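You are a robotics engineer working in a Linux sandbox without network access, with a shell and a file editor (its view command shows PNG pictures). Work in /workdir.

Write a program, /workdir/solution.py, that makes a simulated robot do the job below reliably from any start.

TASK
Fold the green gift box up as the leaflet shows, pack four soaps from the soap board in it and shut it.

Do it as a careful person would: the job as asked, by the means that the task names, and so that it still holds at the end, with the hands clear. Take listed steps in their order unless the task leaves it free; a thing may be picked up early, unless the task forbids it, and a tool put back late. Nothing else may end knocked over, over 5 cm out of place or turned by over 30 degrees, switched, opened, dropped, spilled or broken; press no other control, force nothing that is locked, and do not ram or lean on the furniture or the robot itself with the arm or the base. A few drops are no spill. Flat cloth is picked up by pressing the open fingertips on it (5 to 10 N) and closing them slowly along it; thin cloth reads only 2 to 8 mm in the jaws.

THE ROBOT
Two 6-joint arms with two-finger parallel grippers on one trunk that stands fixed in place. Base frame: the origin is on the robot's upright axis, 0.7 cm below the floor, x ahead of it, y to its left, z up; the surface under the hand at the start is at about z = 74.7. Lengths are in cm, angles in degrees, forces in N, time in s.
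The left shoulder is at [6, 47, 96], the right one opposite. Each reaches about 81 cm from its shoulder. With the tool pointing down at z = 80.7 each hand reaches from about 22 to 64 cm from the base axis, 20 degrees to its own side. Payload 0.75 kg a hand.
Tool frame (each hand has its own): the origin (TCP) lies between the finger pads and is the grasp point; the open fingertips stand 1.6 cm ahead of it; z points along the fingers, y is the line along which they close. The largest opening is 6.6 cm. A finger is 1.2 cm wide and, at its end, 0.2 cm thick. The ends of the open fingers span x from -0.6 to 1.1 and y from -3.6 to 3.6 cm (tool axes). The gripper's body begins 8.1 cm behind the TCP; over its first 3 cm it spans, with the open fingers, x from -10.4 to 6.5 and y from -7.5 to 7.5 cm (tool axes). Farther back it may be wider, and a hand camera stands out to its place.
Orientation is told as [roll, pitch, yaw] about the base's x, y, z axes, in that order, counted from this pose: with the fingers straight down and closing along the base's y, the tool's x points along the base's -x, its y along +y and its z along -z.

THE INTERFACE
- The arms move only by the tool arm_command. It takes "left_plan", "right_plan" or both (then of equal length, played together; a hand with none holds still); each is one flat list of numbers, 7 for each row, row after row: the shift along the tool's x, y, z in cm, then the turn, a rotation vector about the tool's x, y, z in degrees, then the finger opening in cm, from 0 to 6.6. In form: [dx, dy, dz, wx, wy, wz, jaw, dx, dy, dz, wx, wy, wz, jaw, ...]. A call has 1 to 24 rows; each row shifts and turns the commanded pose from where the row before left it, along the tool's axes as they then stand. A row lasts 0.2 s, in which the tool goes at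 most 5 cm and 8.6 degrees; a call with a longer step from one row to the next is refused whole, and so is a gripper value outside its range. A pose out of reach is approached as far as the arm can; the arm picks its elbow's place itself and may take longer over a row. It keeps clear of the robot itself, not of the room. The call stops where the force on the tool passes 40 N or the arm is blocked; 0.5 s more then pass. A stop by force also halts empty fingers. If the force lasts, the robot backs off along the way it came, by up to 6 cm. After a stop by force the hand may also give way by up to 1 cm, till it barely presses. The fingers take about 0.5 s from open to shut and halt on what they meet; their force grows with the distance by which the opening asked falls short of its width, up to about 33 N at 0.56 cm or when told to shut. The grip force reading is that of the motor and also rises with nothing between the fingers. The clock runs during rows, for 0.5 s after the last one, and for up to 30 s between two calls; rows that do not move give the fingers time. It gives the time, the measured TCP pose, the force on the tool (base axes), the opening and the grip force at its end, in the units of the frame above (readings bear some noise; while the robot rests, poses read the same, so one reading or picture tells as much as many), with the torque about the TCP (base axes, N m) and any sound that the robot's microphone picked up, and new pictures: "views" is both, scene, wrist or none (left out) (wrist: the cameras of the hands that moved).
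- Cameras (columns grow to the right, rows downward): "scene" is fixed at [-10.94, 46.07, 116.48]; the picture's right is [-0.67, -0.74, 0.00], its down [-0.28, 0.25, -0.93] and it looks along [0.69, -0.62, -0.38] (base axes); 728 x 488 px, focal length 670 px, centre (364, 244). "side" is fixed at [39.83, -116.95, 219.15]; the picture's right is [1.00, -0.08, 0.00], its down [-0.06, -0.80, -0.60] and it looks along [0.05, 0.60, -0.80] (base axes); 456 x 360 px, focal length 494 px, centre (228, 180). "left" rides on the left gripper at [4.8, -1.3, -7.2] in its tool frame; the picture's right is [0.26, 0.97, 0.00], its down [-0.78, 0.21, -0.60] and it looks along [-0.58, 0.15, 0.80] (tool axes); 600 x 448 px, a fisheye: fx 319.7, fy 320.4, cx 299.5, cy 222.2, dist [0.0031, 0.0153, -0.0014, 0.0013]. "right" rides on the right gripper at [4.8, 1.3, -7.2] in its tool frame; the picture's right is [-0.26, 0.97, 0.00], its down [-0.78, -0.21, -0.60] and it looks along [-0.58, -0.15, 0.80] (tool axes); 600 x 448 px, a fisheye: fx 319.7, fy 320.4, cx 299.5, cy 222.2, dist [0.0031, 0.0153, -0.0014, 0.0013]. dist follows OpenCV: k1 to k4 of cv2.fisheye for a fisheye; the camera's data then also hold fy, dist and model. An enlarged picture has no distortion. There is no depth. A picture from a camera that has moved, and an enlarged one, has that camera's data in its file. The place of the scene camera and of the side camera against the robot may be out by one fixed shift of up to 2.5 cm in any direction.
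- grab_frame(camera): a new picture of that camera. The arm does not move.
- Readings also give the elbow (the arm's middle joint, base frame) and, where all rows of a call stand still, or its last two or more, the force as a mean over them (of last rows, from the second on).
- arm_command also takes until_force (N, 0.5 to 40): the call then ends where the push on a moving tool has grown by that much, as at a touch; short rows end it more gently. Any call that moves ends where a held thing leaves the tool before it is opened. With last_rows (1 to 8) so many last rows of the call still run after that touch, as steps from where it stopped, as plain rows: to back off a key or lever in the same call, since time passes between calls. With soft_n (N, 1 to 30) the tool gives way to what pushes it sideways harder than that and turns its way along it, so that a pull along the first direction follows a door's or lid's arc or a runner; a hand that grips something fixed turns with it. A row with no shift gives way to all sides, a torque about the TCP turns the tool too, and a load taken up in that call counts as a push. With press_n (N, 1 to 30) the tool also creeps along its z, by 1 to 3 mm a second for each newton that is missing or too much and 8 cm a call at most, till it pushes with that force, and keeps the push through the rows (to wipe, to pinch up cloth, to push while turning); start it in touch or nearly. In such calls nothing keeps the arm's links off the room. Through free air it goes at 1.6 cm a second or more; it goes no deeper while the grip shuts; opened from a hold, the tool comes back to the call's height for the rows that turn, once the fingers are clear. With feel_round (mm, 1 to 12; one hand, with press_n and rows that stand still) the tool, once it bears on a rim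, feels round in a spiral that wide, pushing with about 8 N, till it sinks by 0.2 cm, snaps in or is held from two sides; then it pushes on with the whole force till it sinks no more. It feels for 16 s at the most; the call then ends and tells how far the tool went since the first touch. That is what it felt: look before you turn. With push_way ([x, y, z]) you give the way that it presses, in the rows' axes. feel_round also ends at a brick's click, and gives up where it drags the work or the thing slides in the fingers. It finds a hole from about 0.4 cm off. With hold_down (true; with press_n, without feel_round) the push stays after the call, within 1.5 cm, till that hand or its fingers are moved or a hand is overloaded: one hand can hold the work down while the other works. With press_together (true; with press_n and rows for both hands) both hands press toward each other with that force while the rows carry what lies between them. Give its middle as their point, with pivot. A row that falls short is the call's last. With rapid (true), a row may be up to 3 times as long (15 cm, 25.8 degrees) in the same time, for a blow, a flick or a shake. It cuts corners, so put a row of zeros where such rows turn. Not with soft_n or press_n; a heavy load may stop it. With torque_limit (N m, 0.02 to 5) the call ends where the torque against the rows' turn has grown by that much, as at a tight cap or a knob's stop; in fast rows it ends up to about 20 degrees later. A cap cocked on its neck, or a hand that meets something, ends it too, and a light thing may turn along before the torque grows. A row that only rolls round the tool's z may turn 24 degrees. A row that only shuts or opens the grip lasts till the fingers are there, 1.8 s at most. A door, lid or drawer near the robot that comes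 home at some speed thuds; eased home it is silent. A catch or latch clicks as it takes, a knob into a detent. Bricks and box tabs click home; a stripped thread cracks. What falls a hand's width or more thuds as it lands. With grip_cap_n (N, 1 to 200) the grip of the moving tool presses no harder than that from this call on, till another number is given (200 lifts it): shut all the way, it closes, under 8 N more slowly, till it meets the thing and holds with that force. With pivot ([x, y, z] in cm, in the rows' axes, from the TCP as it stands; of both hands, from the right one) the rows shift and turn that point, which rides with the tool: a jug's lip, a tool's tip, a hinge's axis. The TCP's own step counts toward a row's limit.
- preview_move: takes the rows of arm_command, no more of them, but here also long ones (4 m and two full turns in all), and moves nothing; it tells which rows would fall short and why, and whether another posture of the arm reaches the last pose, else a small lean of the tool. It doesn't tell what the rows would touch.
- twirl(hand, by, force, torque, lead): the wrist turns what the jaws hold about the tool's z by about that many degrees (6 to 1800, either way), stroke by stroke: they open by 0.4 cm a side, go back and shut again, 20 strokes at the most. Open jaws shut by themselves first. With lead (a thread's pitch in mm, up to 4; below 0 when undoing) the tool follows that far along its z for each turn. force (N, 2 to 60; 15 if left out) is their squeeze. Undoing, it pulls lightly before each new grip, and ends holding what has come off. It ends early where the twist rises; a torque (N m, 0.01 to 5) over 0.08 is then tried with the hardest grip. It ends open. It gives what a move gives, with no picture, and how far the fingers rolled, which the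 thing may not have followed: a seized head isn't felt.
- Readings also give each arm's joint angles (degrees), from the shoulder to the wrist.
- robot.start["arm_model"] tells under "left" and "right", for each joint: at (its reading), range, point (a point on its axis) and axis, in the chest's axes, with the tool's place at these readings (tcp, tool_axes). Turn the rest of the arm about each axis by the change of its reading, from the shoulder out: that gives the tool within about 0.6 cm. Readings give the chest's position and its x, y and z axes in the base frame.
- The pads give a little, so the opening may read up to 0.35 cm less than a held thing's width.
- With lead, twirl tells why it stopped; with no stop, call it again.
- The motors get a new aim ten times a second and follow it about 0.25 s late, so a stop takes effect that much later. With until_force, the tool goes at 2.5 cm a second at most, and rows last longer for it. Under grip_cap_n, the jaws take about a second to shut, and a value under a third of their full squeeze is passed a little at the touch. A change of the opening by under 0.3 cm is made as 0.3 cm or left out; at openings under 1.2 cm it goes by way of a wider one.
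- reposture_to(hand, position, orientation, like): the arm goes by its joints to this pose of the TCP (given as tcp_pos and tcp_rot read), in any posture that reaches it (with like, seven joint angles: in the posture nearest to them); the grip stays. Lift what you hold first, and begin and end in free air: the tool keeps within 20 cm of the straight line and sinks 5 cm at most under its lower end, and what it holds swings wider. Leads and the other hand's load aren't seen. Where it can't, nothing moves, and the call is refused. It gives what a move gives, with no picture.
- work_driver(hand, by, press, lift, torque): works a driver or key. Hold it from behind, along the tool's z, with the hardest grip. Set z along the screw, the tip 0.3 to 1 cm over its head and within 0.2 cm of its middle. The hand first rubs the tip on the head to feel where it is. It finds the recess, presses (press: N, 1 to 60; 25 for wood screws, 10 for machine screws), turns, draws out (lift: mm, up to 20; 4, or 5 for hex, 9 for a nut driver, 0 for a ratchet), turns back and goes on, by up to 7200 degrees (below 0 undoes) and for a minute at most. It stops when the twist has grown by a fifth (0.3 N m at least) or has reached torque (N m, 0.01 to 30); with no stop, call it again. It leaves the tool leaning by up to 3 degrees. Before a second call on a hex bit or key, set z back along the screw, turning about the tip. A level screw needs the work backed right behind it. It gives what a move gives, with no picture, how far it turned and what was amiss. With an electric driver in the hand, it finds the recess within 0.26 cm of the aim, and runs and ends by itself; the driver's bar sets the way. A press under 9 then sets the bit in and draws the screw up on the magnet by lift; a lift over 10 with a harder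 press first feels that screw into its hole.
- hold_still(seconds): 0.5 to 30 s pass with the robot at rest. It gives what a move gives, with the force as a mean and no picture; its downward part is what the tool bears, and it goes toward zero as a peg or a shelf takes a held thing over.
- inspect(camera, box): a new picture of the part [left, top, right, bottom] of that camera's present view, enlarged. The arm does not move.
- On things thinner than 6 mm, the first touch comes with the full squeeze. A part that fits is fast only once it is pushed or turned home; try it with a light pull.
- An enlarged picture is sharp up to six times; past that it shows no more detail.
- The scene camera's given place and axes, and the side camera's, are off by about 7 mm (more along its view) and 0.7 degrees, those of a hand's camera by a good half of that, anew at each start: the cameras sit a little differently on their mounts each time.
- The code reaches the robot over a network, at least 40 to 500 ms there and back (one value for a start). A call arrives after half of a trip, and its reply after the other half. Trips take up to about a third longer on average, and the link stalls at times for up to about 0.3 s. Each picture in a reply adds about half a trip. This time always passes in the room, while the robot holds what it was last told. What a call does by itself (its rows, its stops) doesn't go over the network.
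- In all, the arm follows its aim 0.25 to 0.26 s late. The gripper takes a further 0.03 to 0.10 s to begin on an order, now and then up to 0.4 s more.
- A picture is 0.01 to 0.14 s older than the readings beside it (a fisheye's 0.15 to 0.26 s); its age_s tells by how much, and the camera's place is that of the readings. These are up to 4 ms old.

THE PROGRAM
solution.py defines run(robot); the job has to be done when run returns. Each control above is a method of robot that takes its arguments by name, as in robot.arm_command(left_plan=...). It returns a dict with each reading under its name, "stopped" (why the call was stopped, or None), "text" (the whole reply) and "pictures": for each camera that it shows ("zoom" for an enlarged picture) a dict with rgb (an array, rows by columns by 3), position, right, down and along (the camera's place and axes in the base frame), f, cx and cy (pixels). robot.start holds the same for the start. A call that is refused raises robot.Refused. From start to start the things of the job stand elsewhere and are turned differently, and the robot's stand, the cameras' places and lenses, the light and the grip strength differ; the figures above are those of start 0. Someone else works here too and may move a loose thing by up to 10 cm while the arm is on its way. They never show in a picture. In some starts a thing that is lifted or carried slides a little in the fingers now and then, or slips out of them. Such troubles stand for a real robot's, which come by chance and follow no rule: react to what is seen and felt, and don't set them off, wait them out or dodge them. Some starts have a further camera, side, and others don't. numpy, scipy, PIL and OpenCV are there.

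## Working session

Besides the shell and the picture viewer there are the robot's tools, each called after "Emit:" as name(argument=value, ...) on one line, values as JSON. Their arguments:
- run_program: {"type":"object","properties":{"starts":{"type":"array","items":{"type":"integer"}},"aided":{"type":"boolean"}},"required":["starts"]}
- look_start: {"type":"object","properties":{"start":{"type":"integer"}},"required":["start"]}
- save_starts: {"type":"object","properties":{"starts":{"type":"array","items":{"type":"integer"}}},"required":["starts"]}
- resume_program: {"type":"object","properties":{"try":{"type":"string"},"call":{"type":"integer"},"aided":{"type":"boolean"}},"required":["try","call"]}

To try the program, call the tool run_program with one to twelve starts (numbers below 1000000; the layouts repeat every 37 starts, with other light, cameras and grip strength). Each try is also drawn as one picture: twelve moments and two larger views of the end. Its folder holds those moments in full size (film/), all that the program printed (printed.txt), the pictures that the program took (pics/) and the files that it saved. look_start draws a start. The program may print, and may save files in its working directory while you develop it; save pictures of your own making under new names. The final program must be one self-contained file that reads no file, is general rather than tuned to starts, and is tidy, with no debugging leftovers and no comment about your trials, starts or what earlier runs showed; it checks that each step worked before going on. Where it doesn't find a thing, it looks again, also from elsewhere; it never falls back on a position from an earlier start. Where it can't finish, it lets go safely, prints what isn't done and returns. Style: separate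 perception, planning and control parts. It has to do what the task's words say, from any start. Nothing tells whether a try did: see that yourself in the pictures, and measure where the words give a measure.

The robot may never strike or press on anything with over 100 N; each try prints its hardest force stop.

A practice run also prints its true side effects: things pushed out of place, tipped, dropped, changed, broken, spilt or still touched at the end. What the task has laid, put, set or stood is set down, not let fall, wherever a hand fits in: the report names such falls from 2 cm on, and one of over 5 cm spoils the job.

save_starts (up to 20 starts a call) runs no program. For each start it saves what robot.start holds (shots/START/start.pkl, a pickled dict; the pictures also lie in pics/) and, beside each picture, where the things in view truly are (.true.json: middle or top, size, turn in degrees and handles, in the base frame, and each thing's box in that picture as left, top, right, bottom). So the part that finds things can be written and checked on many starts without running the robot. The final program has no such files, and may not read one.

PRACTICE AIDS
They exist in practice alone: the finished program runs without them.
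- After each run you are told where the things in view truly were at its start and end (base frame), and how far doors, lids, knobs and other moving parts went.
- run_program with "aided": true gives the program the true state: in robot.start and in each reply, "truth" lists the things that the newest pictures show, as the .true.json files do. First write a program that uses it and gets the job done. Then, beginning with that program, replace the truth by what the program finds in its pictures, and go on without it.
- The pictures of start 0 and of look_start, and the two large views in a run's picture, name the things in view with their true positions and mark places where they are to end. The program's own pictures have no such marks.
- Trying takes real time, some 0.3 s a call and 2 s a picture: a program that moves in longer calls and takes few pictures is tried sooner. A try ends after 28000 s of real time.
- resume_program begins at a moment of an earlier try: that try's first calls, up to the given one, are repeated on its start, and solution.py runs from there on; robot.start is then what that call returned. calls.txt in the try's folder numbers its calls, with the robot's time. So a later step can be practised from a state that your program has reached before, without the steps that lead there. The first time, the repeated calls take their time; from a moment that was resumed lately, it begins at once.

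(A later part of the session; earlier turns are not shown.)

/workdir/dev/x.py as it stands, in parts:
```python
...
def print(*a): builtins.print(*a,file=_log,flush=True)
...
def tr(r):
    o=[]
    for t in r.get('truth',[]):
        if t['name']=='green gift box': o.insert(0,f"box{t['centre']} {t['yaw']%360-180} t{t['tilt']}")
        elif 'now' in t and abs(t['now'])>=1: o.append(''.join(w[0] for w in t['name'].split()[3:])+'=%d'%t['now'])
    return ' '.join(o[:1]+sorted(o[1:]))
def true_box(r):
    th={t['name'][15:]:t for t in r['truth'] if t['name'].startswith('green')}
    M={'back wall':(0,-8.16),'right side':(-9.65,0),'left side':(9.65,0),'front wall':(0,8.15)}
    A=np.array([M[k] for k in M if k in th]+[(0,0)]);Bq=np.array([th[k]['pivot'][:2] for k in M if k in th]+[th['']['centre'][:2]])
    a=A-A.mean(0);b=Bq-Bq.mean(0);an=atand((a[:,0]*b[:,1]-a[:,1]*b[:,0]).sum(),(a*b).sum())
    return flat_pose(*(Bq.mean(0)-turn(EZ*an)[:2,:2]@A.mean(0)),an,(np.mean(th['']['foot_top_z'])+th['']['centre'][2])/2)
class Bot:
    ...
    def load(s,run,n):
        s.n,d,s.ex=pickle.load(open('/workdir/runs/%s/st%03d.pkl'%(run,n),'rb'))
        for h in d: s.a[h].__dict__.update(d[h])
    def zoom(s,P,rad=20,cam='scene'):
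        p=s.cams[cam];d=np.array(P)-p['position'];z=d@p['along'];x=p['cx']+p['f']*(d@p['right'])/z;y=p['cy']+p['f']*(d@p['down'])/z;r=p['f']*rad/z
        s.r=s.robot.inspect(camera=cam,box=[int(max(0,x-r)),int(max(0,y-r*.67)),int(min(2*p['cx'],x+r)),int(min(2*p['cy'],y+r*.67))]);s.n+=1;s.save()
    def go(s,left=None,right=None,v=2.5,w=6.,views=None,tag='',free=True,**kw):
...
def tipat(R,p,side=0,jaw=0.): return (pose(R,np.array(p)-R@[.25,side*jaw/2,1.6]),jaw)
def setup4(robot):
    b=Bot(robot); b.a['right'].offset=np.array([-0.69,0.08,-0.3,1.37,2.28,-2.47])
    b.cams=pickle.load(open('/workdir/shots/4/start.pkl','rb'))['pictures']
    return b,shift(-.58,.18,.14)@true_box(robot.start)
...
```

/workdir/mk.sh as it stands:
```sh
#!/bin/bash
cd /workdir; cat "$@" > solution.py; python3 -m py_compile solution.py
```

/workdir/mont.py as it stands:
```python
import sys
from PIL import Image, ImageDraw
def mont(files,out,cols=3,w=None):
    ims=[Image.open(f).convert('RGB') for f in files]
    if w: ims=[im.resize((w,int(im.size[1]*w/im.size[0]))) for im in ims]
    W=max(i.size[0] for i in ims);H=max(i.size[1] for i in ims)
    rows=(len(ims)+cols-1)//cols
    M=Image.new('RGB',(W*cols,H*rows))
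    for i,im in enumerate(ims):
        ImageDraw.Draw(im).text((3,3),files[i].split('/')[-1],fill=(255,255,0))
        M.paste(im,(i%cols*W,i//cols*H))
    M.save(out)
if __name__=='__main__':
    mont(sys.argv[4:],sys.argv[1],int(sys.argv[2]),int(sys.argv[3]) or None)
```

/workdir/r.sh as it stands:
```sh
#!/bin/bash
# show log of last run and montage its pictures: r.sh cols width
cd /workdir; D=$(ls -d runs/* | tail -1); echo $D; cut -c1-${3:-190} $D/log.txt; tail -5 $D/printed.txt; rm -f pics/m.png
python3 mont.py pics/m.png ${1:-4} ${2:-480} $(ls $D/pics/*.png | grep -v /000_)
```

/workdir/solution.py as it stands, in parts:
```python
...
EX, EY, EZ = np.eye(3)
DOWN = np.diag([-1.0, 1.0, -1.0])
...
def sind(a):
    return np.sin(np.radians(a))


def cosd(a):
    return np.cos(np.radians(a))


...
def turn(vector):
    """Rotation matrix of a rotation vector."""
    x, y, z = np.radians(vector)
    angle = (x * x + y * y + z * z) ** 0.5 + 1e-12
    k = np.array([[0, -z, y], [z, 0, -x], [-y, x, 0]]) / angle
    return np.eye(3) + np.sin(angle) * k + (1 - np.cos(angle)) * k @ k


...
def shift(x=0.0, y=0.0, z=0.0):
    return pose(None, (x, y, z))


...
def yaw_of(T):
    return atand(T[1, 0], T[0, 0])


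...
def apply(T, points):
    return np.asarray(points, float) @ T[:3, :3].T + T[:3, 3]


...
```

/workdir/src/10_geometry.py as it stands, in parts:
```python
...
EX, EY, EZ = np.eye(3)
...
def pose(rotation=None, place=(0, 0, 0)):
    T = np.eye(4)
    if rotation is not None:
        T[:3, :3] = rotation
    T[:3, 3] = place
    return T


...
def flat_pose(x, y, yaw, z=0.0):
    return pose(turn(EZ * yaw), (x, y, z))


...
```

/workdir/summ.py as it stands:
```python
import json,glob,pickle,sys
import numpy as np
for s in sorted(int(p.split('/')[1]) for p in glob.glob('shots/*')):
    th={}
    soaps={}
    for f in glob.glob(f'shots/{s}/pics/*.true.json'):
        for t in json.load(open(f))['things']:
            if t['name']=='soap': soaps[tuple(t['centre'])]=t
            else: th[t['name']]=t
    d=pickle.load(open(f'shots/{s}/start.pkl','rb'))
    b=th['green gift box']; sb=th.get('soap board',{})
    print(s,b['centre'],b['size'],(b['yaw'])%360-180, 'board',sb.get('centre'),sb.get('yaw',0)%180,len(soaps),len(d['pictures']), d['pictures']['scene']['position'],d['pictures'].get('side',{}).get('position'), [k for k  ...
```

View /workdir/start0/pics/000_scene.png

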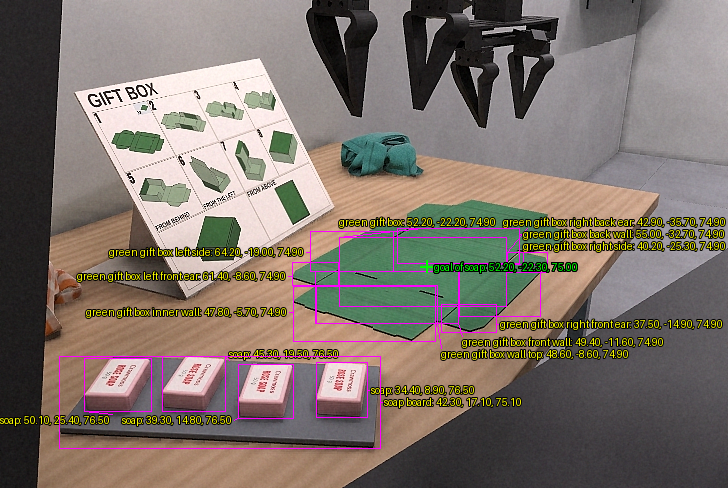

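```bash
cd /workdir && cat runs/013_start4/log.txt | cut -c1-200; cat runs/014_start4/log.txt | cut -c1-200; ls runs/014_start4; ls runs/013_start4; python3 summ.py
```

```text
1  r e [0.07 0.2  0.03] er [ 0.1 -0.2  0.2] F [ 4.  7. -3.] gap 6.6 0.2 box[42.7, -7.5, 74.9] -3.0 t0
TRY -1.8 -0.8 5.7
2  r e [-0.04 -0.03 -0.15] er [-0.1 -0.   0.2] F [-0.  2.  2.] gap 6.6 0.0 box[42.7, -7.5, 74.9] -3.0 t0
3  r e [-0.02  0.05 -0.02] er [-0.1  0.1  0. ] F [0. 1. 4.] gap 6.6 0.0 box[42.7, -7.5, 74.9] -3.0 t0
4  r e [0.06 0.11 0.88] er [ 0.4 -0.2 -0.7] F [-3. -2. 18.] gap 6.55 0.0 box[42.7, -7.5, 74.9] -3.0 t0
5  r e [-0.1   0.23  0.9 ] er [ 0.6 -0.3 -0.4] F [-8. -7. 13.] gap 5.92 6.4 box[42.8, -7.4, 74.9] -3.0 t0
7  r e [-0.28  0.24  0.95] er [ 0.8  0.3 -0.1] F [-5. -3. 13.] gap 5.0 0.1 box[43.3, -7.4, 74.9] -4.0 t0
9  r e [ 0.05 -0.07 -0.18] er [ 0.2  0.3 -0.2] F [ 5.  7. -2.] gap 6.6 0.1 box[43.9, -7.4, 74.9] -4.0 t0
TRY -2.4 -1.3 5.5
10  r e [-0.19 -0.05 -0.  ] er [-0.1  0.2  0. ] F [ 4.  6. -4.] gap 6.6 0.1 box[43.9, -7.4, 74.9] -4.0 t0
11  r e [-0.2  -0.02  0.17] er [-0.1 -0.5 -0. ] F [1. 1. 2.] gap 6.6 0.1 box[43.9, -7.4, 74.9] -4.0 t0
12  r e [-0.18  0.03  1.4 ] er [ 0.2 -0.4  0.7] F [ -9. -16.  26.] gap 6.6 0.1 box[43.9, -7.4, 74.9] -4.0 t0
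13  r e [-0.27  0.44  1.38] er [ 0.7 -0.4  0.5] F [-11.  -9.  21.] gap 5.58 2.6 box[44.2, -7.2, 74.9] -4.0 t0
15  r e [-0.12  0.6   1.42] er [ 1.1 -0.3 -0. ] F [-7. -6. 18.] gap 4.67 0.0 box[44.6, -7.1, 74.9] -5.0 t0
17  r e [ 0.17 -0.15  0.05] er [0.1 0.3 0.1] F [ 4.  7. -2.] gap 6.6 0.0 box[45.2, -7.2, 74.9] -5.0 t0
TRY -1.2 -1.3 5.5
18  r e [-0.09 -0.11  0.16] er [0.3 0.4 0.1] F [ 4.  7. -3.] gap 6.6 0.1 box[45.2, -7.2, 74.9] -5.0 t0
19  r e [-0.05 -0.09  0.04] er [-0.1 -0.4  0. ] F [ 0. -1.  2.] gap 6.6 0.0 box[45.2, -7.2, 74.9] -5.0 t0
20  r e [0.19 0.19 1.35] er [ 0.5 -0.9 -0.6] F [ -8. -11.  23.] gap 6.55 0.0 box[45.5, -7.0, 74.9] -6.0 t0
21  r e [-0.04  0.48  1.37] er [ 0.7 -0.5 -0.4] F [-9. -9. 18.] gap 5.83 10.0 box[45.7, -6.8, 74.9] -6.0 t0
23  r e [-0.25  0.7   1.5 ] er [ 0.8 -0.4  0.3] F [-10.  -8.  18.] gap 5.25 13.3 box[46.0, -6.8, 74.9] -6.0 t0 rs=21
25 hold r e [-0.28  0.73  1.47] er [ 1.4 -0.3  0.1] F [-9. -4. 16.] gap 4.25 0.0 box[46.3, -6.7, 75.0] -6.0 t0
27 rel r e [0.06 0.78 1.49] er [ 1.5 -0.6 -0.2] F [7. 8. 9.] gap 6.45 0.0 box[46.6, -6.5, 74.9] -6.0 t0 rs=1
box[46.6, -6.5, 74.9] -6.0 t0 rs=1
box[46.6, -6.5, 74.9] -6.0 t0 rs=1
box[46.6, -6.5, 74.9] -6.0 t0 rs=1
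31  r e [0.11 0.67 0.94] er [ 1.3 -0.4  0.3] F [5. 9. 3.] gap 6.55 0.0 box[46.7, -6.7, 74.9] -6.0 t0 rs=3
33 hold r e [-0.48  0.57  0.91] er [ 0.7 -0.2  0.2] F [-11.  -8.  16.] gap 2.9 0.1 box[47.8, -7.4, 75.0] -8.0 t1
34 rel r e [0.54 0.39 0.89] er [ 1.2 -0.6  0.1] F [6. 7. 1.] gap 6.6 0.4 box[48.7, -7.3, 75.0] -6.0 t1
box[48.7, -7.3, 75.0] -6.0 t1
36 hold r e [-0.44  0.66  0.92] er [ 0.7 -0.1  0.4] F [-10.  -6.  12.] gap 0.9 0.1 box[48.1, -6.8, 75.0] -5.0 t1
38 rel r e [0.58 0.3  0.88] er [ 1.  -0.8 -0.1] F [7. 6. 2.] gap 6.6 0.2 box[49.0, -7.1, 75.0] -5.0 t1
box[48.9, -7.1, 75.0] -4.0 t1
40 hold r e [-0.76  0.64  0.92] er [0.6 0.3 0.4] F [-12.  -6.  14.] gap 0.68 0.1 box[47.8, -6.4, 75.1] -3.0 t1
41 rel r e [0.55 0.36 0.88] er [ 1.2 -0.8  0.1] F [6. 7. 2.] gap 6.58 0.7 box[49.2, -6.9, 75.0] -4.0 t1
box[49.2, -6.9, 75.0] -4.0 t1
43 hold r e [-0.59  0.5   0.95] er [0.5 0.6 0.4] F [-12.  -6.  13.] gap 0.8 0.1 box[48.3, -6.6, 75.1] -3.0 t1
44 rel r e [0.39 0.49 0.9 ] er [ 1.3 -0.6  0.1] F [6. 7. 2.] gap 6.6 0.0 box[49.3, -6.6, 75.1] -3.0 t1
box[49.3, -6.6, 75.1] -3.0 t1
46 hold r e [-0.53  0.55  1.02] er [ 0.4 -1.6  0.1] F [-1.  3. 12.] gap 0.78 0.0 box[48.4, -6.3, 75.1] -2.0 t1
48 rel r e [0.13 0.37 0.83] er [ 0.8 -3.  -0.1] F [5. 7. 2.] gap 6.6 0.0 box[48.2, -6.6, 74.9] -1.0 t0 rs=1
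box[48.2, -6.6, 74.9] -1.0 t0 rs=2
50  r e [-0.52 -0.33 -0.32] er [-0.6 -2.3 -0.1] F [ 1.  0. -4.] gap 6.58 0.0 box[48.1, -6.7, 74.9] -1.0 t0 rs=6
box[48.1, -6.7, 74.9] -1.0 t0 rs=6
box[48.1, -6.7, 74.9] -1.0 t0 rs=6
box[48.1, -6.7, 74.9] -1.0 t0 rs=6
box[48.1, -6.7, 74.9] -1.0 t0 rs=6
calls.txt
film
film.png
log.txt
pics
printed.txt
solution.py
st025.pkl
st026.pkl
st027.pkl
st031.pkl
st032.pkl
st033.pkl
st034.pkl
st036.pkl
st037.pkl
st038.pkl
st040.pkl
st041.pkl
st043.pkl
st044.pkl
st046.pkl
st047.pkl
st048.pkl
st050.pkl
calls.txt
film
film.png
log.txt
pics
printed.txt
solution.py
st001.pkl
st002.pkl
st003.pkl
st004.pkl
st005.pkl
st006.pkl
st007.pkl
st008.pkl
st009.pkl
st010.pkl
st011.pkl
st012.pkl
st013.pkl
st014.pkl
st015.pkl
st016.pkl
st017.pkl
st018.pkl
st019.pkl
st020.pkl
st021.pkl
st022.pkl
st023.pkl
st024.pkl
0 [52.2, -22.2, 74.9] [19.3, 16.3, 0.3] 15.0 board [42.3, 17.1, 75.1] 134.0 4 4 [-10.94  46.07 116.48] [  39.83 -116.95  219.15] []
1 [46.8, -15.2, 73.3] [19.3, 16.3, 0.3] -20.0 board [43.7, 19.8, 73.6] 115.0 4 4 [  59.11 -127.53  127.  ] [ 31.04 -64.11 158.56] []
2 [47.7, -25.2, 74.8] [19.3, 16.3, 0.3] -19.0 board [42.7, 15.5, 75.1] 102.0 4 4 [ 14.43 -95.54 123.06] [   1.35 -152.12  175.  ] []
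3 [31.9, -10.5, 74.7] [19.3, 16.3, 0.3] -14.0 board [35.9, 24.9, 75.0] 26.0 4 4 [  4.61 -81.53 126.23] [ 70.34  34.91 162.13] []
4 [42.7, -7.5, 74.9] [19.3, 16.3, 0.3] -3.0 board [40.4, 29.7, 75.2] 35.0 4 4 [ 17.03 -81.78 114.24] [  -8.16 -119.78  191.48] []
5 [44.1, -23.9, 73.4] [19.3, 16.3, 0.3] -24.0 board [45.2, 16.4, 73.7] 119.0 4 4 [  70.08 -102.67  110.09] [-22.99  16.03 143.84] []
6 [43.0, -26.5, 73.2] [19.3, 16.3, 0.3] 24.0 board [40.0, 14.6, 73.4] 94.0 4 4 [ 13.4  -99.73 120.39] [ -56.63 -126.34  168.76] []
7 [49.2, -16.9, 73.7] [19.3, 16.3, 0.3] 3.0 board [47.2, 12.1, 74.0] 92.0 4 4 [-13.44  35.91 115.78] [ 57.33 -87.05 137.01] []
8 [42.2, -14.3, 74.4] [19.3, 16.3, 0.3] 35.0 board [43.9, 28.7, 74.7] 145.0 4 4 [  3.34 -80.54 125.  ] [ -4.85  67.81 185.86] []
9 [36.2, -20.9, 73.3] [19.3, 16.3, 0.3] -32.0 board [48.9, 15.5, 73.5] 28.0 4 4 [  0.35 -89.91 121.1 ] [ 92.88  29.23 148.91] []
10 [31.0, -22.9, 73.2] [19.3, 16.3, 0.3] -8.0 board [41.4, 10.4, 73.4] 55.0 4 4 [ 11.19 -93.85 124.74] [ 76.39   8.18 158.22] []
11 [39.4, -22.2, 73.6] [19.3, 16.3, 0.3] -19.0 board [44.4, 9.0, 73.9] 101.0 4 4 [   4.93 -124.64  134.96] [ 68.86  30.11 149.95] []
12 [42.4, -22.9, 74.9] [19.3, 16.3, 0.3] 2.0 board None 0 4 4 [  5.93 -92.45 127.84] [ -5.27  65.68 171.83] []
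13 [28.4, -14.2, 74.3] [19.3, 16.3, 0.3] 13.0 board [32.1, 27.1, 74.5] 17.0 4 4 [  5.4   81.69 106.14] [ -25.93 -121.45  192.81] []
14 [34.1, -13.3, 73.8] [19.3, 16.3, 0.3] -10.0 board [45.6, 19.6, 74.0] 76.0 4 4 [ 25.69 101.63 124.49] [ -1.59  98.97 198.37] []
15 [56.1, -18.6, 74.1] [19.3, 16.3, 0.3] 72.0 board [38.9, 14.5, 74.3] 133.0 4 4 [  58.68 -102.97  105.1 ] [ 71.59 -67.38 161.79] ['orange towel']
16 [26.4, -16.8, 74.3] [19.3, 16.3, 0.3] 1.0 board [37.0, 22.9, 74.5] 10.0 4 4 [ 62.15  70.11 125.38] [ -40.9  -132.87  173.12] []
17 [32.0, -27.3, 74.1] [19.3, 16.3, 0.3] -19.0 board None 0 4 4 [ 19.45  97.57 116.66] [-18.88 -60.89 147.09] []
18 [51.3, -16.6, 74.4] [19.3, 16.3, 0.3] 39.0 board [42.1, 14.4, 74.6] 88.0 4 4 [ 22.89 -94.56 111.31] [  60.68 -102.46  175.88] []
19 [46.5, -9.1, 73.2] [19.3, 16.3, 0.3] 8.0 board [42.9, 25.9, 73.4] 113.0 4 4 [ 17.1  -85.46 109.24] [ -8.35  41.53 137.96] ['orange towel']
20 [48.1, -9.4, 73.9] [19.3, 16.3, 0.3] 27.0 board [50.5, 25.9, 74.1] 110.0 4 4 [ 54.97 -91.95 113.25] [   6.63 -107.29  151.71] []
21 [43.7, -24.4, 74.9] [19.3, 16.3, 0.3] -37.0 board [51.9, 17.7, 75.1] 40.0 4 4 [  -9.87 -124.44  118.84] [  8.98 -74.25 150.53] []
22 [35.2, -16.0, 74.2] [19.3, 16.3, 0.3] -17.0 board None 0 4 4 [ 45.86 113.78 114.71] [ 22.23 140.14 216.98] []
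23 [43.4, -15.8, 74.5] [19.3, 16.3, 0.3] 5.0 board [42.2, 21.4, 74.8] 44.0 4 4 [ 16.31  79.86 115.93] [  5.92 -77.93 141.6 ] []
24 [43.8, -15.6, 73.5] [19.3, 16.3, 0.3] 8.0 board [40.3, 13.8, 73.7] 112.0 4 4 [  38.22 -127.79  126.37] [ 38.85 -64.22 157.7 ] []
25 [31.2, -29.9, 73.2] [19.3, 16.3, 0.3] -3.0 board None 0 4 4 [ 16.37  63.38 115.66] [-72.39 -92.16 199.51] []
26 [33.5, -27.0, 74.3] [19.3, 16.3, 0.3] -27.0 board [40.8, 6.3, 74.6] 98.0 4 4 [   1.57 -100.35  111.54] [ -11.77 -150.92  178.16] []
27 [41.7, -25.2, 74.1] [19.3, 16.3, 0.3] 5.0 board [37.2, 14.0, 74.4] 21.0 4 4 [ 25.14  65.41 124.44] [ 16.2  -80.56 145.6 ] []
28 [33.6, -17.0, 74.9] [19.3, 16.3, 0.3] -8.0 board None 0 4 4 [ 13.3   78.68 119.88] [ 93.9   18.66 164.76] []
29 [39.2, -27.7, 75.0] [19.3, 16.3, 0.3] -30.0 board [49.5, 9.2, 75.3] 39.0 4 4 [ 10.52 -97.86 122.  ] [ -7.91  48.98 182.75] []
30 [31.1, -28.3, 73.6] [19.3, 16.3, 0.3] 12.0 board [40.4, 12.2, 73.8] 68.0 4 4 [  27.96 -106.47  110.61] [ 16.37 -74.21 158.69] []
31 [48.5, -24.6, 73.2] [19.3, 16.3, 0.3] 2.0 board None 0 4 4 [  3.6  -90.86 125.91] [ -57.93 -109.56  184.1 ] []
32 [32.8, -36.0, 73.5] [19.3, 16.3, 0.3] -1.0 board [42.6, 1.9, 73.8] 67.0 4 4 [ 38.63  53.19 114.33] [  5.53 -97.9  136.63] []
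33 [40.0, -16.3, 73.4] [19.3, 16.3, 0.3] -20.0 board [37.5, 20.3, 73.6] 112.0 4 4 [ 25.39  75.17 106.37] [-34.09 -89.84 148.64] []
34 [38.1, -23.9, 73.7] [19.3, 16.3, 0.3] -7.0 board [38.2, 15.7, 74.0] 152.0 4 4 [ 24.65 -99.63 115.26] [   2.91 -107.99  221.94] []
35 [54.0, -32.4, 74.6] [19.3, 16.3, 0.3] -14.0 board [51.3, 8.1, 74.8] 28.0 4 4 [-15.83  36.02 109.74] [  6.43 -81.22 144.84] []
36 [40.9, -20.7, 74.2] [19.3, 16.3, 0.3] -29.0 board None 0 4 4 [  11.64 -127.54  125.15] [-14.11  75.54 165.29] []
37 [52.2, -22.2, 75.1] [19.3, 16.3, 0.3] 15.0 board [42.3, 17.1, 75.3] 134.0 4 4 [  48.41 -136.19  111.46] [ 35.   -86.36 141.83] []
38 [46.8, -15.2, 74.2] [19.3, 16.3, 0.3] -20.0 board [43.7, 19.8, 74.4] 115.0 4 4 [ 16.2  -91.69 104.24] [ -2.38  27.89 152.75] []
39 [47.7, -25.2, 74.0] [19.3, 16.3, 0.3] -19.0 board [42.7, 15.5, 74.3] 102.0 4 4 [  9.97 -92.94 124.3 ] [ -29.88 -140.93  170.35] []
```

```bash
cd /workdir && cat runs/013_start4/solution.py | sed -n '/^def run/,$p' && cat > dev/e.py <<'EOF'
def ang(r,n):
    return [t['now'] for t in r['truth'] if t['name']=='green gift box '+n][0]
def run(robot):
    b,B=setup4(robot); b.load('014_start4',50)
    a=b.a['right']
    for t1,th1 in ((30,None),(30,None),(10,75),(10,90),(25,110),(40,128)):
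        B=shift(-.58,.18,.14)@true_box(b.r);th=ang(b.r,'right side')
        R0=turn(EZ*(yaw_of(B)+90))@DOWN;ax=B[:3,1];tip=apply(B,[-9.65+.8,0,.15])
        P=lambda t,j,dz=0:tipat(turn(ax*t)@R0,tip+[0,0,dz],-1,j)
        gap=lambda th,t:(5.45*cosd(th)+.8)*cosd(t)+(5.45*sind(th)-.15)*sind(t)
        b.go(right=P(-1,6.6,7));b.go(right=P(-1,6.6,.5));b.go(right=P(-1,6.6,-1.),free=False)
        if th1 is None:
            b.go(right=P(-1,gap(th,-1)-.7,-1),free=False)
            b.go(right=[P(t,gap(th+t,t)-.9,-1) for t in np.linspace(3,t1,10)],free=False,tag='HOLD')
        else:
            b.go(right=[P(t1*k,max(gap(th+(th1-th)*k,t1*k),.3),-1) for k in np.linspace(0,1,10)],free=False,tag='HOLD')
        b.zoom(apply(B,[-10,-2,3]),9)
        b.go(right=[P(t1,6.6,-1),P(t1,6.6,1),P(0,6.6,2),P(0,6.6,7)],tag='REL')
        print(tr(robot.hold_still(seconds=5)));b.n+=1
EOF
./mk.sh src/10* src/50* dev/x.py dev/e.py
```

```text
def run(robot):
    b,B=setup4(robot)
    W=lambda t:(B@t[0],t[1])
    R0=turn(EZ*90)@DOWN
    P=lambda a,z,j,u=-9.0:W(tipat(turn(EY*a)@R0,[u,-2,z],-1,j))
    b.go(right=P(-2,8,6.6))
    for a0,z,j in ((-1.8,-.8,5.7),(-2.4,-1.3,5.5),(-1.2,-1.3,5.5),(-1.8,-1.8,5.2)):
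        B=shift(-.58,.18,.14)@true_box(b.r);print('TRY',a0,z,j)
        b.go(right=P(a0,3,6.6));b.go(right=P(a0,.6,6.6))
        b.go(right=P(a0,z,6.6),free=False,v=.5)
        b.go(right=P(a0,z,j),free=False);b.zoom(apply(B,[-12,-2,1]),6)
        b.go(right=[P(10,z,j-.35),P(20,z,j-.7)],free=False,w=6);b.zoom(apply(B,[-12,-2,1]),6)
        if max(t.get('now',0) for t in b.r['truth'])>8: break
        b.go(right=P(10,3,6.6))
```

Emit:
resume_program(try="014_start4", call=50, aided=true)

```text
start 4: the program ran to its end; ended at 190 s after 41 calls; force stops 0; side effects: gift box right side is still touched; picture: runs/015_start4/film.png
truly, at the start (base frame, cm): green gift box middle [42.7, -7.5, 74.9], turned 177.0 degrees; soap middle [38.5, 33.1, 76.6], turned -148.0 degrees; green gift box inside top [42.7, -7.6, 75.1], turned 177.0 degrees; soap middle [47.3, 20.7, 76.6], turned -147.0 degrees; soap middle [42.3, 26.4, 76.6], turned -144.0 degrees; soap middle [33.5, 38.8, 76.6], turned -143.0 degrees; green gift box right front ear middle [30.9, 4.0, 74.9], turned to -0.0 degrees (shut 90.0, open 0.0); green gift box right side middle [30.3, -6.8, 74.9], turned to 0.0 degrees (shut 90.0, open 0.0); green gift box front wall middle [43.3, 3.4, 74.9], turned to -0.0 degrees (shut 90.0, open 0.0); green gift box wall top middle [43.5, 6.5, 74.9], turned to -0.0 degrees (shut 90.0, open 0.0); green gift box inner wall middle [43.7, 9.6, 74.9], turned to -0.0 degrees (shut 90.0, open 0.0); green gift box right back ear middle [29.7, -17.5, 74.9], turned to 0.0 degrees (shut 90.0, open 0.0); green gift box back wall middle [42.0, -18.4, 74.9], turned to -0.0 degrees (shut 90.0, open 0.0); green gift box left front ear middle [55.7, 2.5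, 74.9], turned to -0.0 degrees (shut 90.0, open 0.0); green gift box left side middle [55.1, -8.2, 74.9], turned to 0.0 degrees (shut 90.0, open 0.0); soap board middle [40.4, 29.7, 75.2], turned -145.0 degrees
truly, at the end (base frame, cm): green gift box middle [51.2, -7.0, 75.0], turned -178.0 degrees; soap middle [39.1, 34.2, 76.6], turned -143.0 degrees; green gift box inside top [51.2, -7.2, 75.2], turned -178.0 degrees; soap middle [48.8, 22.6, 76.6], turned -142.0 degrees; soap middle [43.4, 27.9, 76.6], turned -139.0 degrees; soap middle [33.5, 39.5, 76.6], turned -137.0 degrees; green gift box right side middle [41.9, -7.3, 77.9], turned to 97.5 degrees (shut 90.0, open 0.0); green gift box right back ear middle [42.3, -18.0, 77.8], turned to 0.6 degrees (shut 90.0, open 0.0); green gift box right front ear middle [41.6, 3.5, 77.8], turned to 0.1 degrees (shut 90.0, open 0.0); green gift box back wall middle [51.5, -17.9, 75.0], turned to 0.1 degrees (shut 90.0, open 0.0); green gift box front wall middle [50.8, 3.9, 75.0], turned to 0.1 degrees (shut 90.0, open 0.0); green gift box wall top middle [50.7, 7.0, 75.0], turned to 0.0 degrees (shut 90.0, open 0.0); green gift box inner wall middle [50.6, 10.1, 75.1], turned to 0.1 degrees (shut 90.0, open 0.0); green gift box right lid wing middle [40.5, -29.0, 75.2], turned to 0.8 degrees (shut 90.0, open 0.0); green gift box left side middle [63.6, -6.6, 74.9], turned to 0.4 degrees (shut 90.0, open 0.0); green gift box lid middle [51.8, -28.3, 75.0], turned to 0.0 degrees (shut 90.0, open 0.0)
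truly, parts that move: green gift box right front ear turns from 90 (shut) to 0 (open) degrees: -0 at the start, -0 to 0.2 on the way, 0.1 at the end; green gift box right side turns from 90 (shut) to 0 (open) degrees: 0 at the start, 0 to 97.7 on the way, 97.5 at the end; green gift box front wall turns from 90 (shut) to 0 (open) degrees: -0 at the start, -0 to 0.2 on the way, 0.1 at the end; green gift box wall top turns from 90 (shut) to 0 (open) degrees: -0 at the start, -0 to 0.2 on the way, 0 at the end; green gift box inner wall turns from 90 (shut) to 0 (open) degrees: -0 at the start, -0 to 0.2 on the way, 0.1 at the end; green gift box right back ear turns from 90 (shut) to 0 (open) degrees: 0 at the start, 0 to 0.8 on the way, 0.6 at the end; green gift box back wall turns from 90 (shut) to 0 (open) degrees: -0 at the start, -0 to 0.1 on the way, 0.1 at the end; green gift box left front ear turns from 90 (shut) to 0 (open) degrees: -0 at the start, -0 to -0 on the way, -0 at the end
```

```bash
cd /workdir && ./r.sh 3 480
```

```text
runs/015_start4
51  r e [-0.39 -0.39 -0.07] er [-0.8 -2.  -0.1] F [-5. -6.  0.] gap 6.58 0.0 box[48.1, -6.7, 74.9] -1.0 t0 rs=6
52  r e [-0.   -0.29 -0.15] er [-0.6 -2.2 -0.1] F [0. 1. 3.] gap 6.58 0.0 box[48.1, -6.7, 74.9] -1.0 t0 rs=6
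53  r e [ 0.05 -0.23  0.91] er [-0.4 -2.3  0.3] F [-6. -6. 21.] gap 6.6 0.8 box[48.1, -6.7, 74.9] -1.0 t0 rs=6
54  r e [-0.46  0.    0.86] er [-0.7 -1.7  0.9] F [-12. -13.  17.] gap 5.6 3.0 box[48.3, -6.6, 74.9] -1.0 t0 rs=6
55 HOLD r e [-0.04  0.19  0.94] er [ 0.6 -1.9  0.2] F [-8. -7. 10.] gap 4.97 0.1 box[48.9, -6.6, 74.9] -2.0 t0 rs=8
57 REL r e [-0.61  0.03  0.03] er [-0.7 -1.8 -0.1] F [ 0.  0. -3.] gap 6.58 0.1 box[49.0, -6.6, 74.9] -2.0 t0 rs=8
box[49.0, -6.6, 74.9] -2.0 t0 rs=8
59  r e [-0.44 -0.27  0.09] er [-0.9 -1.6 -0.2] F [-5. -7. -0.] gap 6.58 0.1 box[49.0, -6.6, 74.9] -2.0 t0 rs=8
60  r e [ 0.03 -0.33 -0.12] er [-0.6 -1.9 -0.4] F [0. 1. 2.] gap 6.58 0.1 box[49.0, -6.6, 74.9] -2.0 t0 rs=8
61  r e [ 0.08 -0.27  0.89] er [-0.4 -1.9  0.3] F [-6. -6. 19.] gap 6.6 0.7 box[49.0, -6.6, 74.9] -2.0 t0 rs=8
62  r e [-0.06  0.15  0.86] er [-0.2 -1.7  0.1] F [-8. -8. 12.] gap 5.55 1.2 box[49.6, -6.4, 74.9] -3.0 t0 rs=8
63 HOLD r e [-0.13  0.15  1.03] er [ 0.4 -1.5  0.4] F [-13. -10.  12.] gap 5.15 3.5 box[49.8, -6.4, 74.9] -3.0 t0 rs=39
65 REL r e [-0.61 -0.02 -0.07] er [-1.1 -1.3  0.1] F [-0.  0. -4.] gap 6.55 0.1 box[49.8, -6.4, 74.9] -2.0 t0 rs=16
box[49.8, -6.4, 74.9] -2.0 t0 rs=16
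67  r e [-0.42 -0.52 -0.03] er [-1.2 -1.  -0.3] F [-4. -7.  1.] gap 6.55 0.0 box[49.8, -6.4, 74.9] -2.0 t0 rs=16
68  r e [-0.06 -0.59 -0.34] er [-0.8 -1.2 -0.5] F [1. 1. 2.] gap 6.55 0.1 box[49.8, -6.4, 74.9] -2.0 t0 rs=16
69  r e [ 0.   -0.54  0.85] er [-0.7 -1.3 -0.1] F [ -8. -10.  21.] gap 6.6 1.4 box[49.9, -6.3, 74.9] -2.0 t0 rs=16
70 HOLD r e [-0.34  0.54  1.64] er [ 0.4 -1.3  0.7] F [-13. -11.  20.] gap 3.65 20.0 box[51.6, -5.5, 74.9] -2.0 t0 rs=35
72 REL r e [-0.58  0.13 -0.1 ] er [-0.9 -1.1  0.6] F [-0.  0. -3.] gap 6.6 0.0 box[51.2, -5.6, 74.9] -1.0 t0 rs=17
box[51.2, -5.6, 74.9] -1.0 t0 rs=17
74  r e [-0.28 -0.12 -0.08] er [-1.  -0.9  0.1] F [-6. -8. -0.] gap 6.6 0.1 box[51.2, -5.6, 74.9] -1.0 t0 rs=17
75  r e [ 0.16 -0.36 -0.26] er [-0.9 -1.2  0.1] F [-0. -0.  2.] gap 6.6 0.1 box[51.2, -5.6, 74.9] -1.0 t0 rs=17
76  r e [ 0.2  -0.33  0.84] er [-0.8 -1.3  0.1] F [ -9. -12.  18.] gap 6.6 0.0 box[51.2, -5.6, 74.9] -1.0 t0 rs=17
77 HOLD r e [-0.08  0.88  2.54] er [ 1.1 -1.6  0.8] F [-15. -11.  22.] gap 2.42 32.4 box[53.7, -4.7, 74.9] -1.0 t0 rs=47
79 REL r e [-0.5   0.07  0.09] er [-0.7 -1.1  0.6] F [ 0.  0. -4.] gap 6.6 0.1 box[52.7, -4.9, 74.9] 0.0 t0 rs=18
box[52.7, -4.9, 74.9] 0.0 t0 rs=18
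81  r e [-0.19 -0.28  0.08] er [-0.8 -0.8  0.4] F [-6. -8.  0.] gap 6.6 0.0 box[52.7, -4.9, 74.9] 0.0 t0 rs=18
82  r e [ 0.08 -0.33 -0.46] er [-0.7 -0.8  0.2] F [-2. -2.  2.] gap 6.6 0.0 box[52.7, -4.9, 74.9] 0.0 t0 rs=18
83  r e [ 0.3  -0.15  0.85] er [-0.2 -1.3  0. ] F [-10. -11.  18.] gap 6.6 0.0 box[52.9, -4.8, 74.9] -1.0 t0 rs=18
84 HOLD r e [0.27 0.89 3.23] er [ 4.  -3.5  0.8] F [ 7. 10. 22.] gap 2.15 28.7 box[53.7, -4.9, 74.9] 1.0 t0 rs=64
86 REL r e [-0.43  0.16 -0.11] er [-0.6 -0.8  0.5] F [ 1. -0. -4.] gap 6.6 0.0 box[53.8, -5.0, 74.9] 1.0 t0 rs=28
box[53.8, -5.0, 74.9] 1.0 t0 rs=28
88  r e [0.14 0.09 0.12] er [-0.1 -1.1  0.4] F [-6. -8.  0.] gap 6.6 0.0 box[53.8, -5.0, 74.9] 1.0 t0 rs=28
89  r e [ 0.12 -0.35 -0.26] er [-0.6 -0.8  0.4] F [-0. -0.  3.] gap 6.6 0.0 box[53.8, -5.0, 74.9] 1.0 t0 rs=28
90  r e [ 0.32 -0.23  0.85] er [-0.2 -1.2 -0.1] F [-9. -9. 15.] gap 6.55 0.1 box[54.0, -4.9, 74.9] 1.0 t0 rs=28
  !! ['right hand out of reach, approached as far as the arm can: row 10 (row 10: joint 2 at its end (1 is at the shoulder); short by 0.3 cm and 2.0 degrees)', 'stopped in row 11 (right hand
91 HOLD r e [1.26 1.2  1.07] er [  1.8 -10.6   0.3] F [ 3.  2. -0.] gap 1.65 3.3 box[51.1, -7.0, 75.0] 2.0 t0 rs=97
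```

View /workdir/pics/m.png

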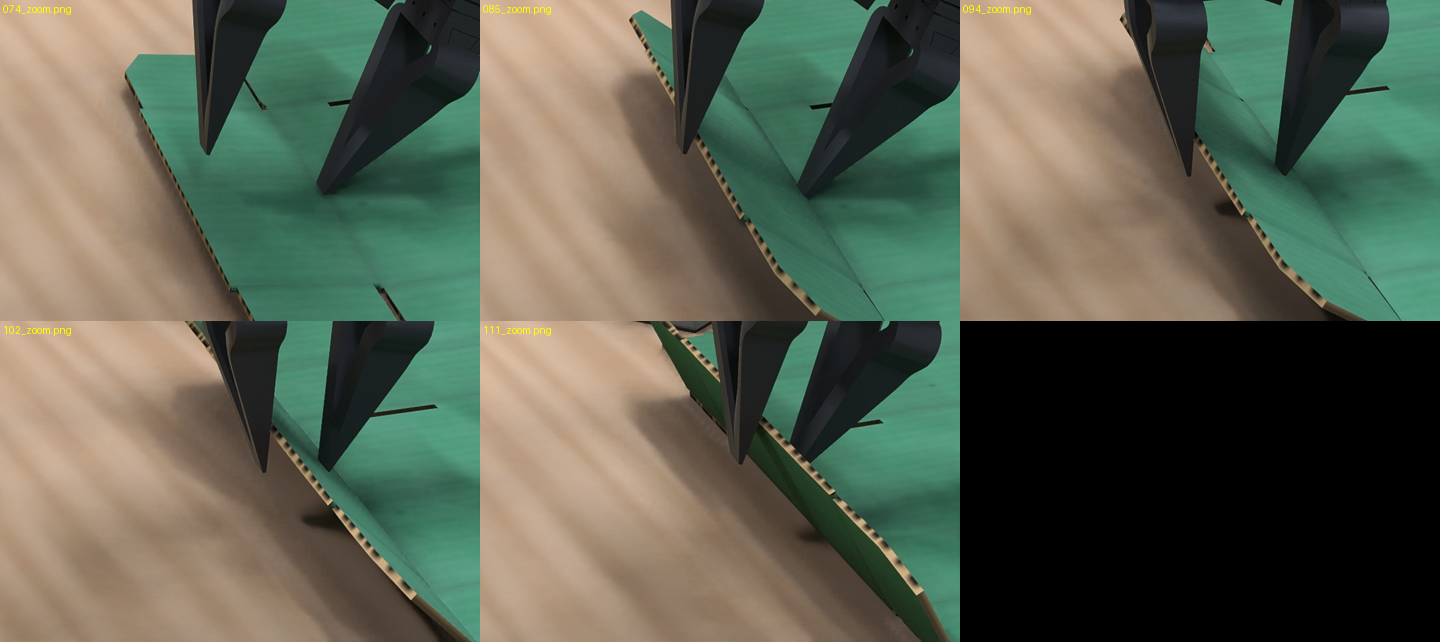

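```bash
cd /workdir && cat >> dev/x.py <<'EOF'
def ang(r,n):
    return [t['now'] for t in r['truth'] if t['name']=='green gift box '+n][0]
EOF
cat > dev/e.py <<'EOF'
def run(robot):
    b,B=setup4(robot); b.load('015_start4',91)
    a=b.a['right'];G=a.goal
    b.go(right=[(G,6.6),(shift(-3,0,9)@G,6.6)],tag='REL')
    print(tr(robot.hold_still(seconds=5)));b.n+=1
    first=True
    for th1 in (100,120,140,155):
        B=shift(-.58,.18,.14)@true_box(b.r);th=ang(b.r,'right side')
        def P(B,t,j,r=2.5,dz=0): return (shift(0,0,dz)@B@shift(-9.65,0,0)@pose(turn(EY*(t-90)))@pose(turn(EZ*90)@DOWN,[0,0,r+1.6]),j)
        t0=max(th,60)
        b.go(right=P(B,t0,6,8));b.go(right=P(B,t0,5,1.5));b.go(right=P(B,t0,0,1.5),free=False)
        if first:
            B=flat_pose(38,-20,0,B[2,3]);b.go(right=P(B,t0,0,1.5),free=False);first=False
        b.go(right=[P(B,t,0,1.5) for t in np.linspace(t0,th1,12)],free=False,tag='HOLD')
        b.zoom(apply(B,[-8,-2,3]),12)
        b.go(right=[P(B,t,0,1.5) for t in np.linspace(th1,90,6)],free=False,tag='back')
        b.go(right=[P(B,90,6.6,1.5),P(B,90,6.6,7)],tag='REL')
        print(tr(robot.hold_still(seconds=5)));b.n+=1
EOF
./mk.sh src/10* src/50* dev/x.py dev/e.py
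```

```text
(no output)
```

Emit:
resume_program(try="015_start4", call=91, aided=true)

```text
start 4: the program ran to its end; ended at 208 s after 6 calls; force stops 0; side effects: gift box right side is still touched; picture: runs/016_start4/film.png
truly, at the start (base frame, cm): green gift box middle [42.7, -7.5, 74.9], turned 177.0 degrees; soap middle [38.5, 33.1, 76.6], turned -148.0 degrees; green gift box inside top [42.7, -7.6, 75.1], turned 177.0 degrees; soap middle [47.3, 20.7, 76.6], turned -147.0 degrees; soap middle [42.3, 26.4, 76.6], turned -144.0 degrees; soap middle [33.5, 38.8, 76.6], turned -143.0 degrees; green gift box right front ear middle [30.9, 4.0, 74.9], turned to -0.0 degrees (shut 90.0, open 0.0); green gift box right side middle [30.3, -6.8, 74.9], turned to 0.0 degrees (shut 90.0, open 0.0); green gift box front wall middle [43.3, 3.4, 74.9], turned to -0.0 degrees (shut 90.0, open 0.0); green gift box wall top middle [43.5, 6.5, 74.9], turned to -0.0 degrees (shut 90.0, open 0.0); green gift box inner wall middle [43.7, 9.6, 74.9], turned to -0.0 degrees (shut 90.0, open 0.0); green gift box right back ear middle [29.7, -17.5, 74.9], turned to 0.0 degrees (shut 90.0, open 0.0); green gift box back wall middle [42.0, -18.4, 74.9], turned to -0.0 degrees (shut 90.0, open 0.0); green gift box left front ear middle [55.7, 2.5, 74.9], turned to -0.0 degrees (shut 90.0, open 0.0); green gift box left side middle [55.1, -8.2, 74.9], turned to 0.0 degrees (shut 90.0, open 0.0); soap board middle [40.4, 29.7, 75.2], turned -145.0 degrees
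truly, at the end (base frame, cm): green gift box middle [41.6, -17.4, 75.1], turned 180.0 degrees; soap middle [39.1, 34.2, 76.6], turned -143.0 degrees; green gift box inside top [41.6, -17.6, 75.2], turned 180.0 degrees; soap middle [48.8, 22.6, 76.6], turned -142.0 degrees; soap middle [43.4, 27.9, 76.6], turned -139.0 degrees; soap middle [33.5, 39.5, 76.6], turned -137.0 degrees; green gift box right side middle [30.5, -17.4, 77.5], turned to 57.8 degrees (shut 90.0, open 0.0); green gift box right back ear middle [30.5, -28.2, 77.5], turned to 0.6 degrees (shut 90.0, open 0.0); green gift box right front ear middle [30.5, -6.7, 77.5], turned to 0.1 degrees (shut 90.0, open 0.0); green gift box back wall middle [41.6, -28.4, 75.1], turned to -0.0 degrees (shut 90.0, open 0.0); green gift box front wall middle [41.6, -6.5, 75.1], turned to 0.0 degrees (shut 90.0, open 0.0); green gift box wall top middle [41.6, -3.4, 75.1], turned to 0.0 degrees (shut 90.0, open 0.0); green gift box inner wall middle [41.6, -0.4, 75.1], turned to 0.1 degrees (shut 90.0, open 0.0); green gift box right lid wing middle [30.3, -39.1, 75.2], turned to 0.8 degrees (shut 90.0, open 0.0); green gift box left side middle [54.0, -17.4, 74.9], turned to 0.4 degrees (shut 90.0, open 0.0); green gift box lid middle [41.6, -38.8, 75.1], turned to 0.0 degrees (shut 90.0, open 0.0)
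truly, parts that move: green gift box right front ear turns from 90 (shut) to 0 (open) degrees: -0 at the start, -0 to 0.2 on the way, 0.1 at the end; green gift box right side turns from 90 (shut) to 0 (open) degrees: 0 at the start, 0 to 97.7 on the way, 57.8 at the end; green gift box front wall turns from 90 (shut) to 0 (open) degrees: -0 at the start, -0 to 0.2 on the way, 0 at the end; green gift box wall top turns from 90 (shut) to 0 (open) degrees: -0 at the start, -0 to 0.2 on the way, 0 at the end; green gift box inner wall turns from 90 (shut) to 0 (open) degrees: -0 at the start, -0 to 0.2 on the way, 0.1 at the end; green gift box right back ear turns from 90 (shut) to 0 (open) degrees: 0 at the start, 0 to 0.8 on the way, 0.6 at the end; green gift box back wall turns from 90 (shut) to 0 (open) degrees: -0 at the start, -0 to -0 on the way, -0 at the end; green gift box left front ear turns from 90 (shut) to 0 (open) degrees: -0 at the start, -0 to -0 on the way, -0 at the end
```

```bash
cd /workdir && ./r.sh 4 400
```

```text
runs/016_start4
92 REL r e [-0.65  0.   -0.62] er [-0.9  0.4  0.4] F [10. 10. -2.] gap 6.6 0.0 box[52.7, -6.8, 74.9] 1.0 t0 rs=49
box[52.7, -6.8, 74.9] 1.0 t0 rs=49
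94  r e [-0.15 -0.4  -0.34] er [-1.6 -0.3 -0.7] F [ 4.  8. -4.] gap 6.0 0.0 box[52.7, -6.8, 74.9] 1.0 t0 rs=49
95  r e [ 0.65 -0.58 -0.02] er [-0.6 -0.5 -0.9] F [-3. -5.  2.] gap 5.0 0.1 box[52.7, -6.8, 74.9] 1.0 t0 rs=49
96  r e [ 0.85 -0.46 -0.03] er [-0.5 -0.6 -0.8] F [-2. -6.  6.] gap 0.2 33.5 box[53.7, -6.9, 74.9] 0.0 t0 rs=58
  !! ["right hand out of reach, approached as far as the arm can: row 7 (row 7: the arm would meet the robot's body; short by 1.5 cm and 0.0 degrees)"]
97  r e [2.92 2.31 0.21] er [-0.4 -1.2 -0.2] F [ 2.  5. -4.] gap 0.17 33.4 box[41.6, -17.4, 75.0] 0.0 t1 rs=57ls: cannot access 'runs/016_start4/pics/*.png': No such file or directory
Traceback (most recent call last):
  File "/workdir/mont.py", line 14, in <module>
    mont(sys.argv[4:],sys.argv[1],int(sys.argv[2]),int(sys.argv[3]) or None)
    ~~~~^^^^^^^^^^^^^^^^^^^^^^^^^^^^^^^^^^^^^^^^^^^^^^^^^^^^^^^^^^^^^^^^^^^^
  File "/workdir/mont.py", line 6, in mont
    W=max(i.size[0] for i in ims);H=max(i.size[1] for i in ims)
ValueError: max() iterable argument is empty
```

```bash
cd /workdir && cat > dev/e.py <<'EOF'
def run(robot):
    b,B=setup4(robot); b.load('016_start4',97)
    a=b.a['right'];G=a.pose
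    b.go(right=[(G,6.6),(shift(0,0,9)@G,6.6)],tag='REL')
    b.go(right=(shift(3,0,12)@G,6.6),tag='REL')
    for th1,wait in ((90,30),(115,0),(135,0),(150,0)):
        B=shift(-.58,.18,.14)@true_box(b.r);th=ang(b.r,'right side')
        def P(B,t,j,r=2.5,dz=0): return (shift(0,0,dz)@B@shift(-9.65,0,0)@pose(turn(EY*(t-90)))@pose(turn(EZ*90)@DOWN,[0,0,r+1.6]),j)
        t0=max(th,70)
        b.go(right=P(B,t0,6.6,8));b.go(right=P(B,t0,6.6,1.5));b.go(right=P(B,t0,0,1.5),free=False)
        b.go(right=[P(B,t,0,1.5) for t in np.linspace(t0,th1,12)],free=False,tag='HOLD')
        if wait: print(tr(robot.hold_still(seconds=30)));b.n+=1
        b.zoom(apply(B,[-8,-2,3]),12)
        b.go(right=[P(B,t,0,1.5) for t in np.linspace(th1,80,6)],free=False,tag='back')
        b.go(right=[P(B,80,6.6,1.5),P(B,80,6.6,7)],tag='REL')
        b.r=robot.hold_still(seconds=5);print(tr(b.r));b.n+=1
EOF
./mk.sh src/10* src/50* dev/x.py dev/e.py
```

```text
(no output)
```

Emit:
resume_program(try="016_start4", call=97, aided=true)

```text
start 4: the program ran to its end; ended at 326 s after 35 calls; force stops 0; side effects: none; picture: runs/017_start4/film.png
truly, at the start (base frame, cm): green gift box middle [42.7, -7.5, 74.9], turned 177.0 degrees; soap middle [38.5, 33.1, 76.6], turned -148.0 degrees; green gift box inside top [42.7, -7.6, 75.1], turned 177.0 degrees; soap middle [47.3, 20.7, 76.6], turned -147.0 degrees; soap middle [42.3, 26.4, 76.6], turned -144.0 degrees; soap middle [33.5, 38.8, 76.6], turned -143.0 degrees; green gift box right front ear middle [30.9, 4.0, 74.9], turned to -0.0 degrees (shut 90.0, open 0.0); green gift box right side middle [30.3, -6.8, 74.9], turned to 0.0 degrees (shut 90.0, open 0.0); green gift box front wall middle [43.3, 3.4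, 74.9], turned to -0.0 degrees (shut 90.0, open 0.0); green gift box wall top middle [43.5, 6.5, 74.9], turned to -0.0 degrees (shut 90.0, open 0.0); green gift box inner wall middle [43.7, 9.6, 74.9], turned to -0.0 degrees (shut 90.0, open 0.0); green gift box right back ear middle [29.7, -17.5, 74.9], turned to 0.0 degrees (shut 90.0, open 0.0); green gift box back wall middle [42.0, -18.4, 74.9], turned to -0.0 degrees (shut 90.0, open 0.0); green gift box left front ear middle [55.7, 2.5, 74.9], turned to -0.0 degrees (shut 90.0, open 0.0); green gift box left side middle [55.1, -8.2, 74.9], turned to 0.0 degrees (shut 90.0, open 0.0); soap board middle [40.4, 29.7, 75.2], turned -145.0 degrees
truly, at the end (base frame, cm): green gift box middle [41.6, -17.1, 74.9], turned 179.0 degrees; soap middle [39.1, 34.2, 76.6], turned -143.0 degrees; green gift box inside top [41.6, -17.3, 75.1], turned 179.0 degrees; soap middle [48.8, 22.6, 76.6], turned -142.0 degrees; soap middle [43.4, 27.9, 76.6], turned -139.0 degrees; soap middle [33.5, 39.5, 76.6], turned -137.0 degrees; green gift box right side middle [31.4, -16.9, 77.6], turned to 79.2 degrees (shut 90.0, open 0.0); green gift box right front ear middle [31.6, -6.1, 77.6], turned to -1.1 degrees (shut 90.0, open 0.0); green gift box right back ear middle [31.1, -27.6, 77.6], turned to -1.0 degrees (shut 90.0, open 0.0); green gift box front wall middle [41.9, -6.2, 75.0], turned to 0.7 degrees (shut 90.0, open 0.0); green gift box back wall middle [41.4, -28.0, 74.9], turned to -0.1 degrees (shut 90.0, open 0.0); green gift box wall top middle [41.9, -3.1, 75.0], turned to -0.0 degrees (shut 90.0, open 0.0); green gift box inner wall middle [42.0, 0.0, 75.0], turned to 0.1 degrees (shut 90.0, open 0.0); green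 gift box right lid wing middle [29.8, -38.5, 74.9], turned to 0.7 degrees (shut 90.0, open 0.0); green gift box left side middle [54.0, -17.4, 75.0], turned to 1.2 degrees (shut 90.0, open 0.0); green gift box lid middle [41.1, -38.4, 74.9], turned to 0.1 degrees (shut 90.0, open 0.0)
truly, parts that move: green gift box right front ear turns from 90 (shut) to 0 (open) degrees: -0 at the start, -7.5 to 0.1 on the way, -1.1 at the end; green gift box right side turns from 90 (shut) to 0 (open) degrees: 0 at the start, 0 to 138.4 on the way, 79.2 at the end; green gift box front wall turns from 90 (shut) to 0 (open) degrees: -0 at the start, -0 to 0.9 on the way, 0.7 at the end; green gift box wall top turns from 90 (shut) to 0 (open) degrees: -0 at the start, -0 to -0 on the way, -0 at the end; green gift box inner wall turns from 90 (shut) to 0 (open) degrees: -0 at the start, -0 to 0.1 on the way, 0.1 at the end; green gift box right back ear turns from 90 (shut) to 0 (open) degrees: 0 at the start, -7.5 to 0.6 on the way, -1 at the end; green gift box back wall turns from 90 (shut) to 0 (open) degrees: -0 at the start, -1 to 1.5 on the way, -0.1 at the end; green gift box left front ear turns from 90 (shut) to 0 (open) degrees: -0 at the start, -0 to 0.8 on the way, 0.8 at the end
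```

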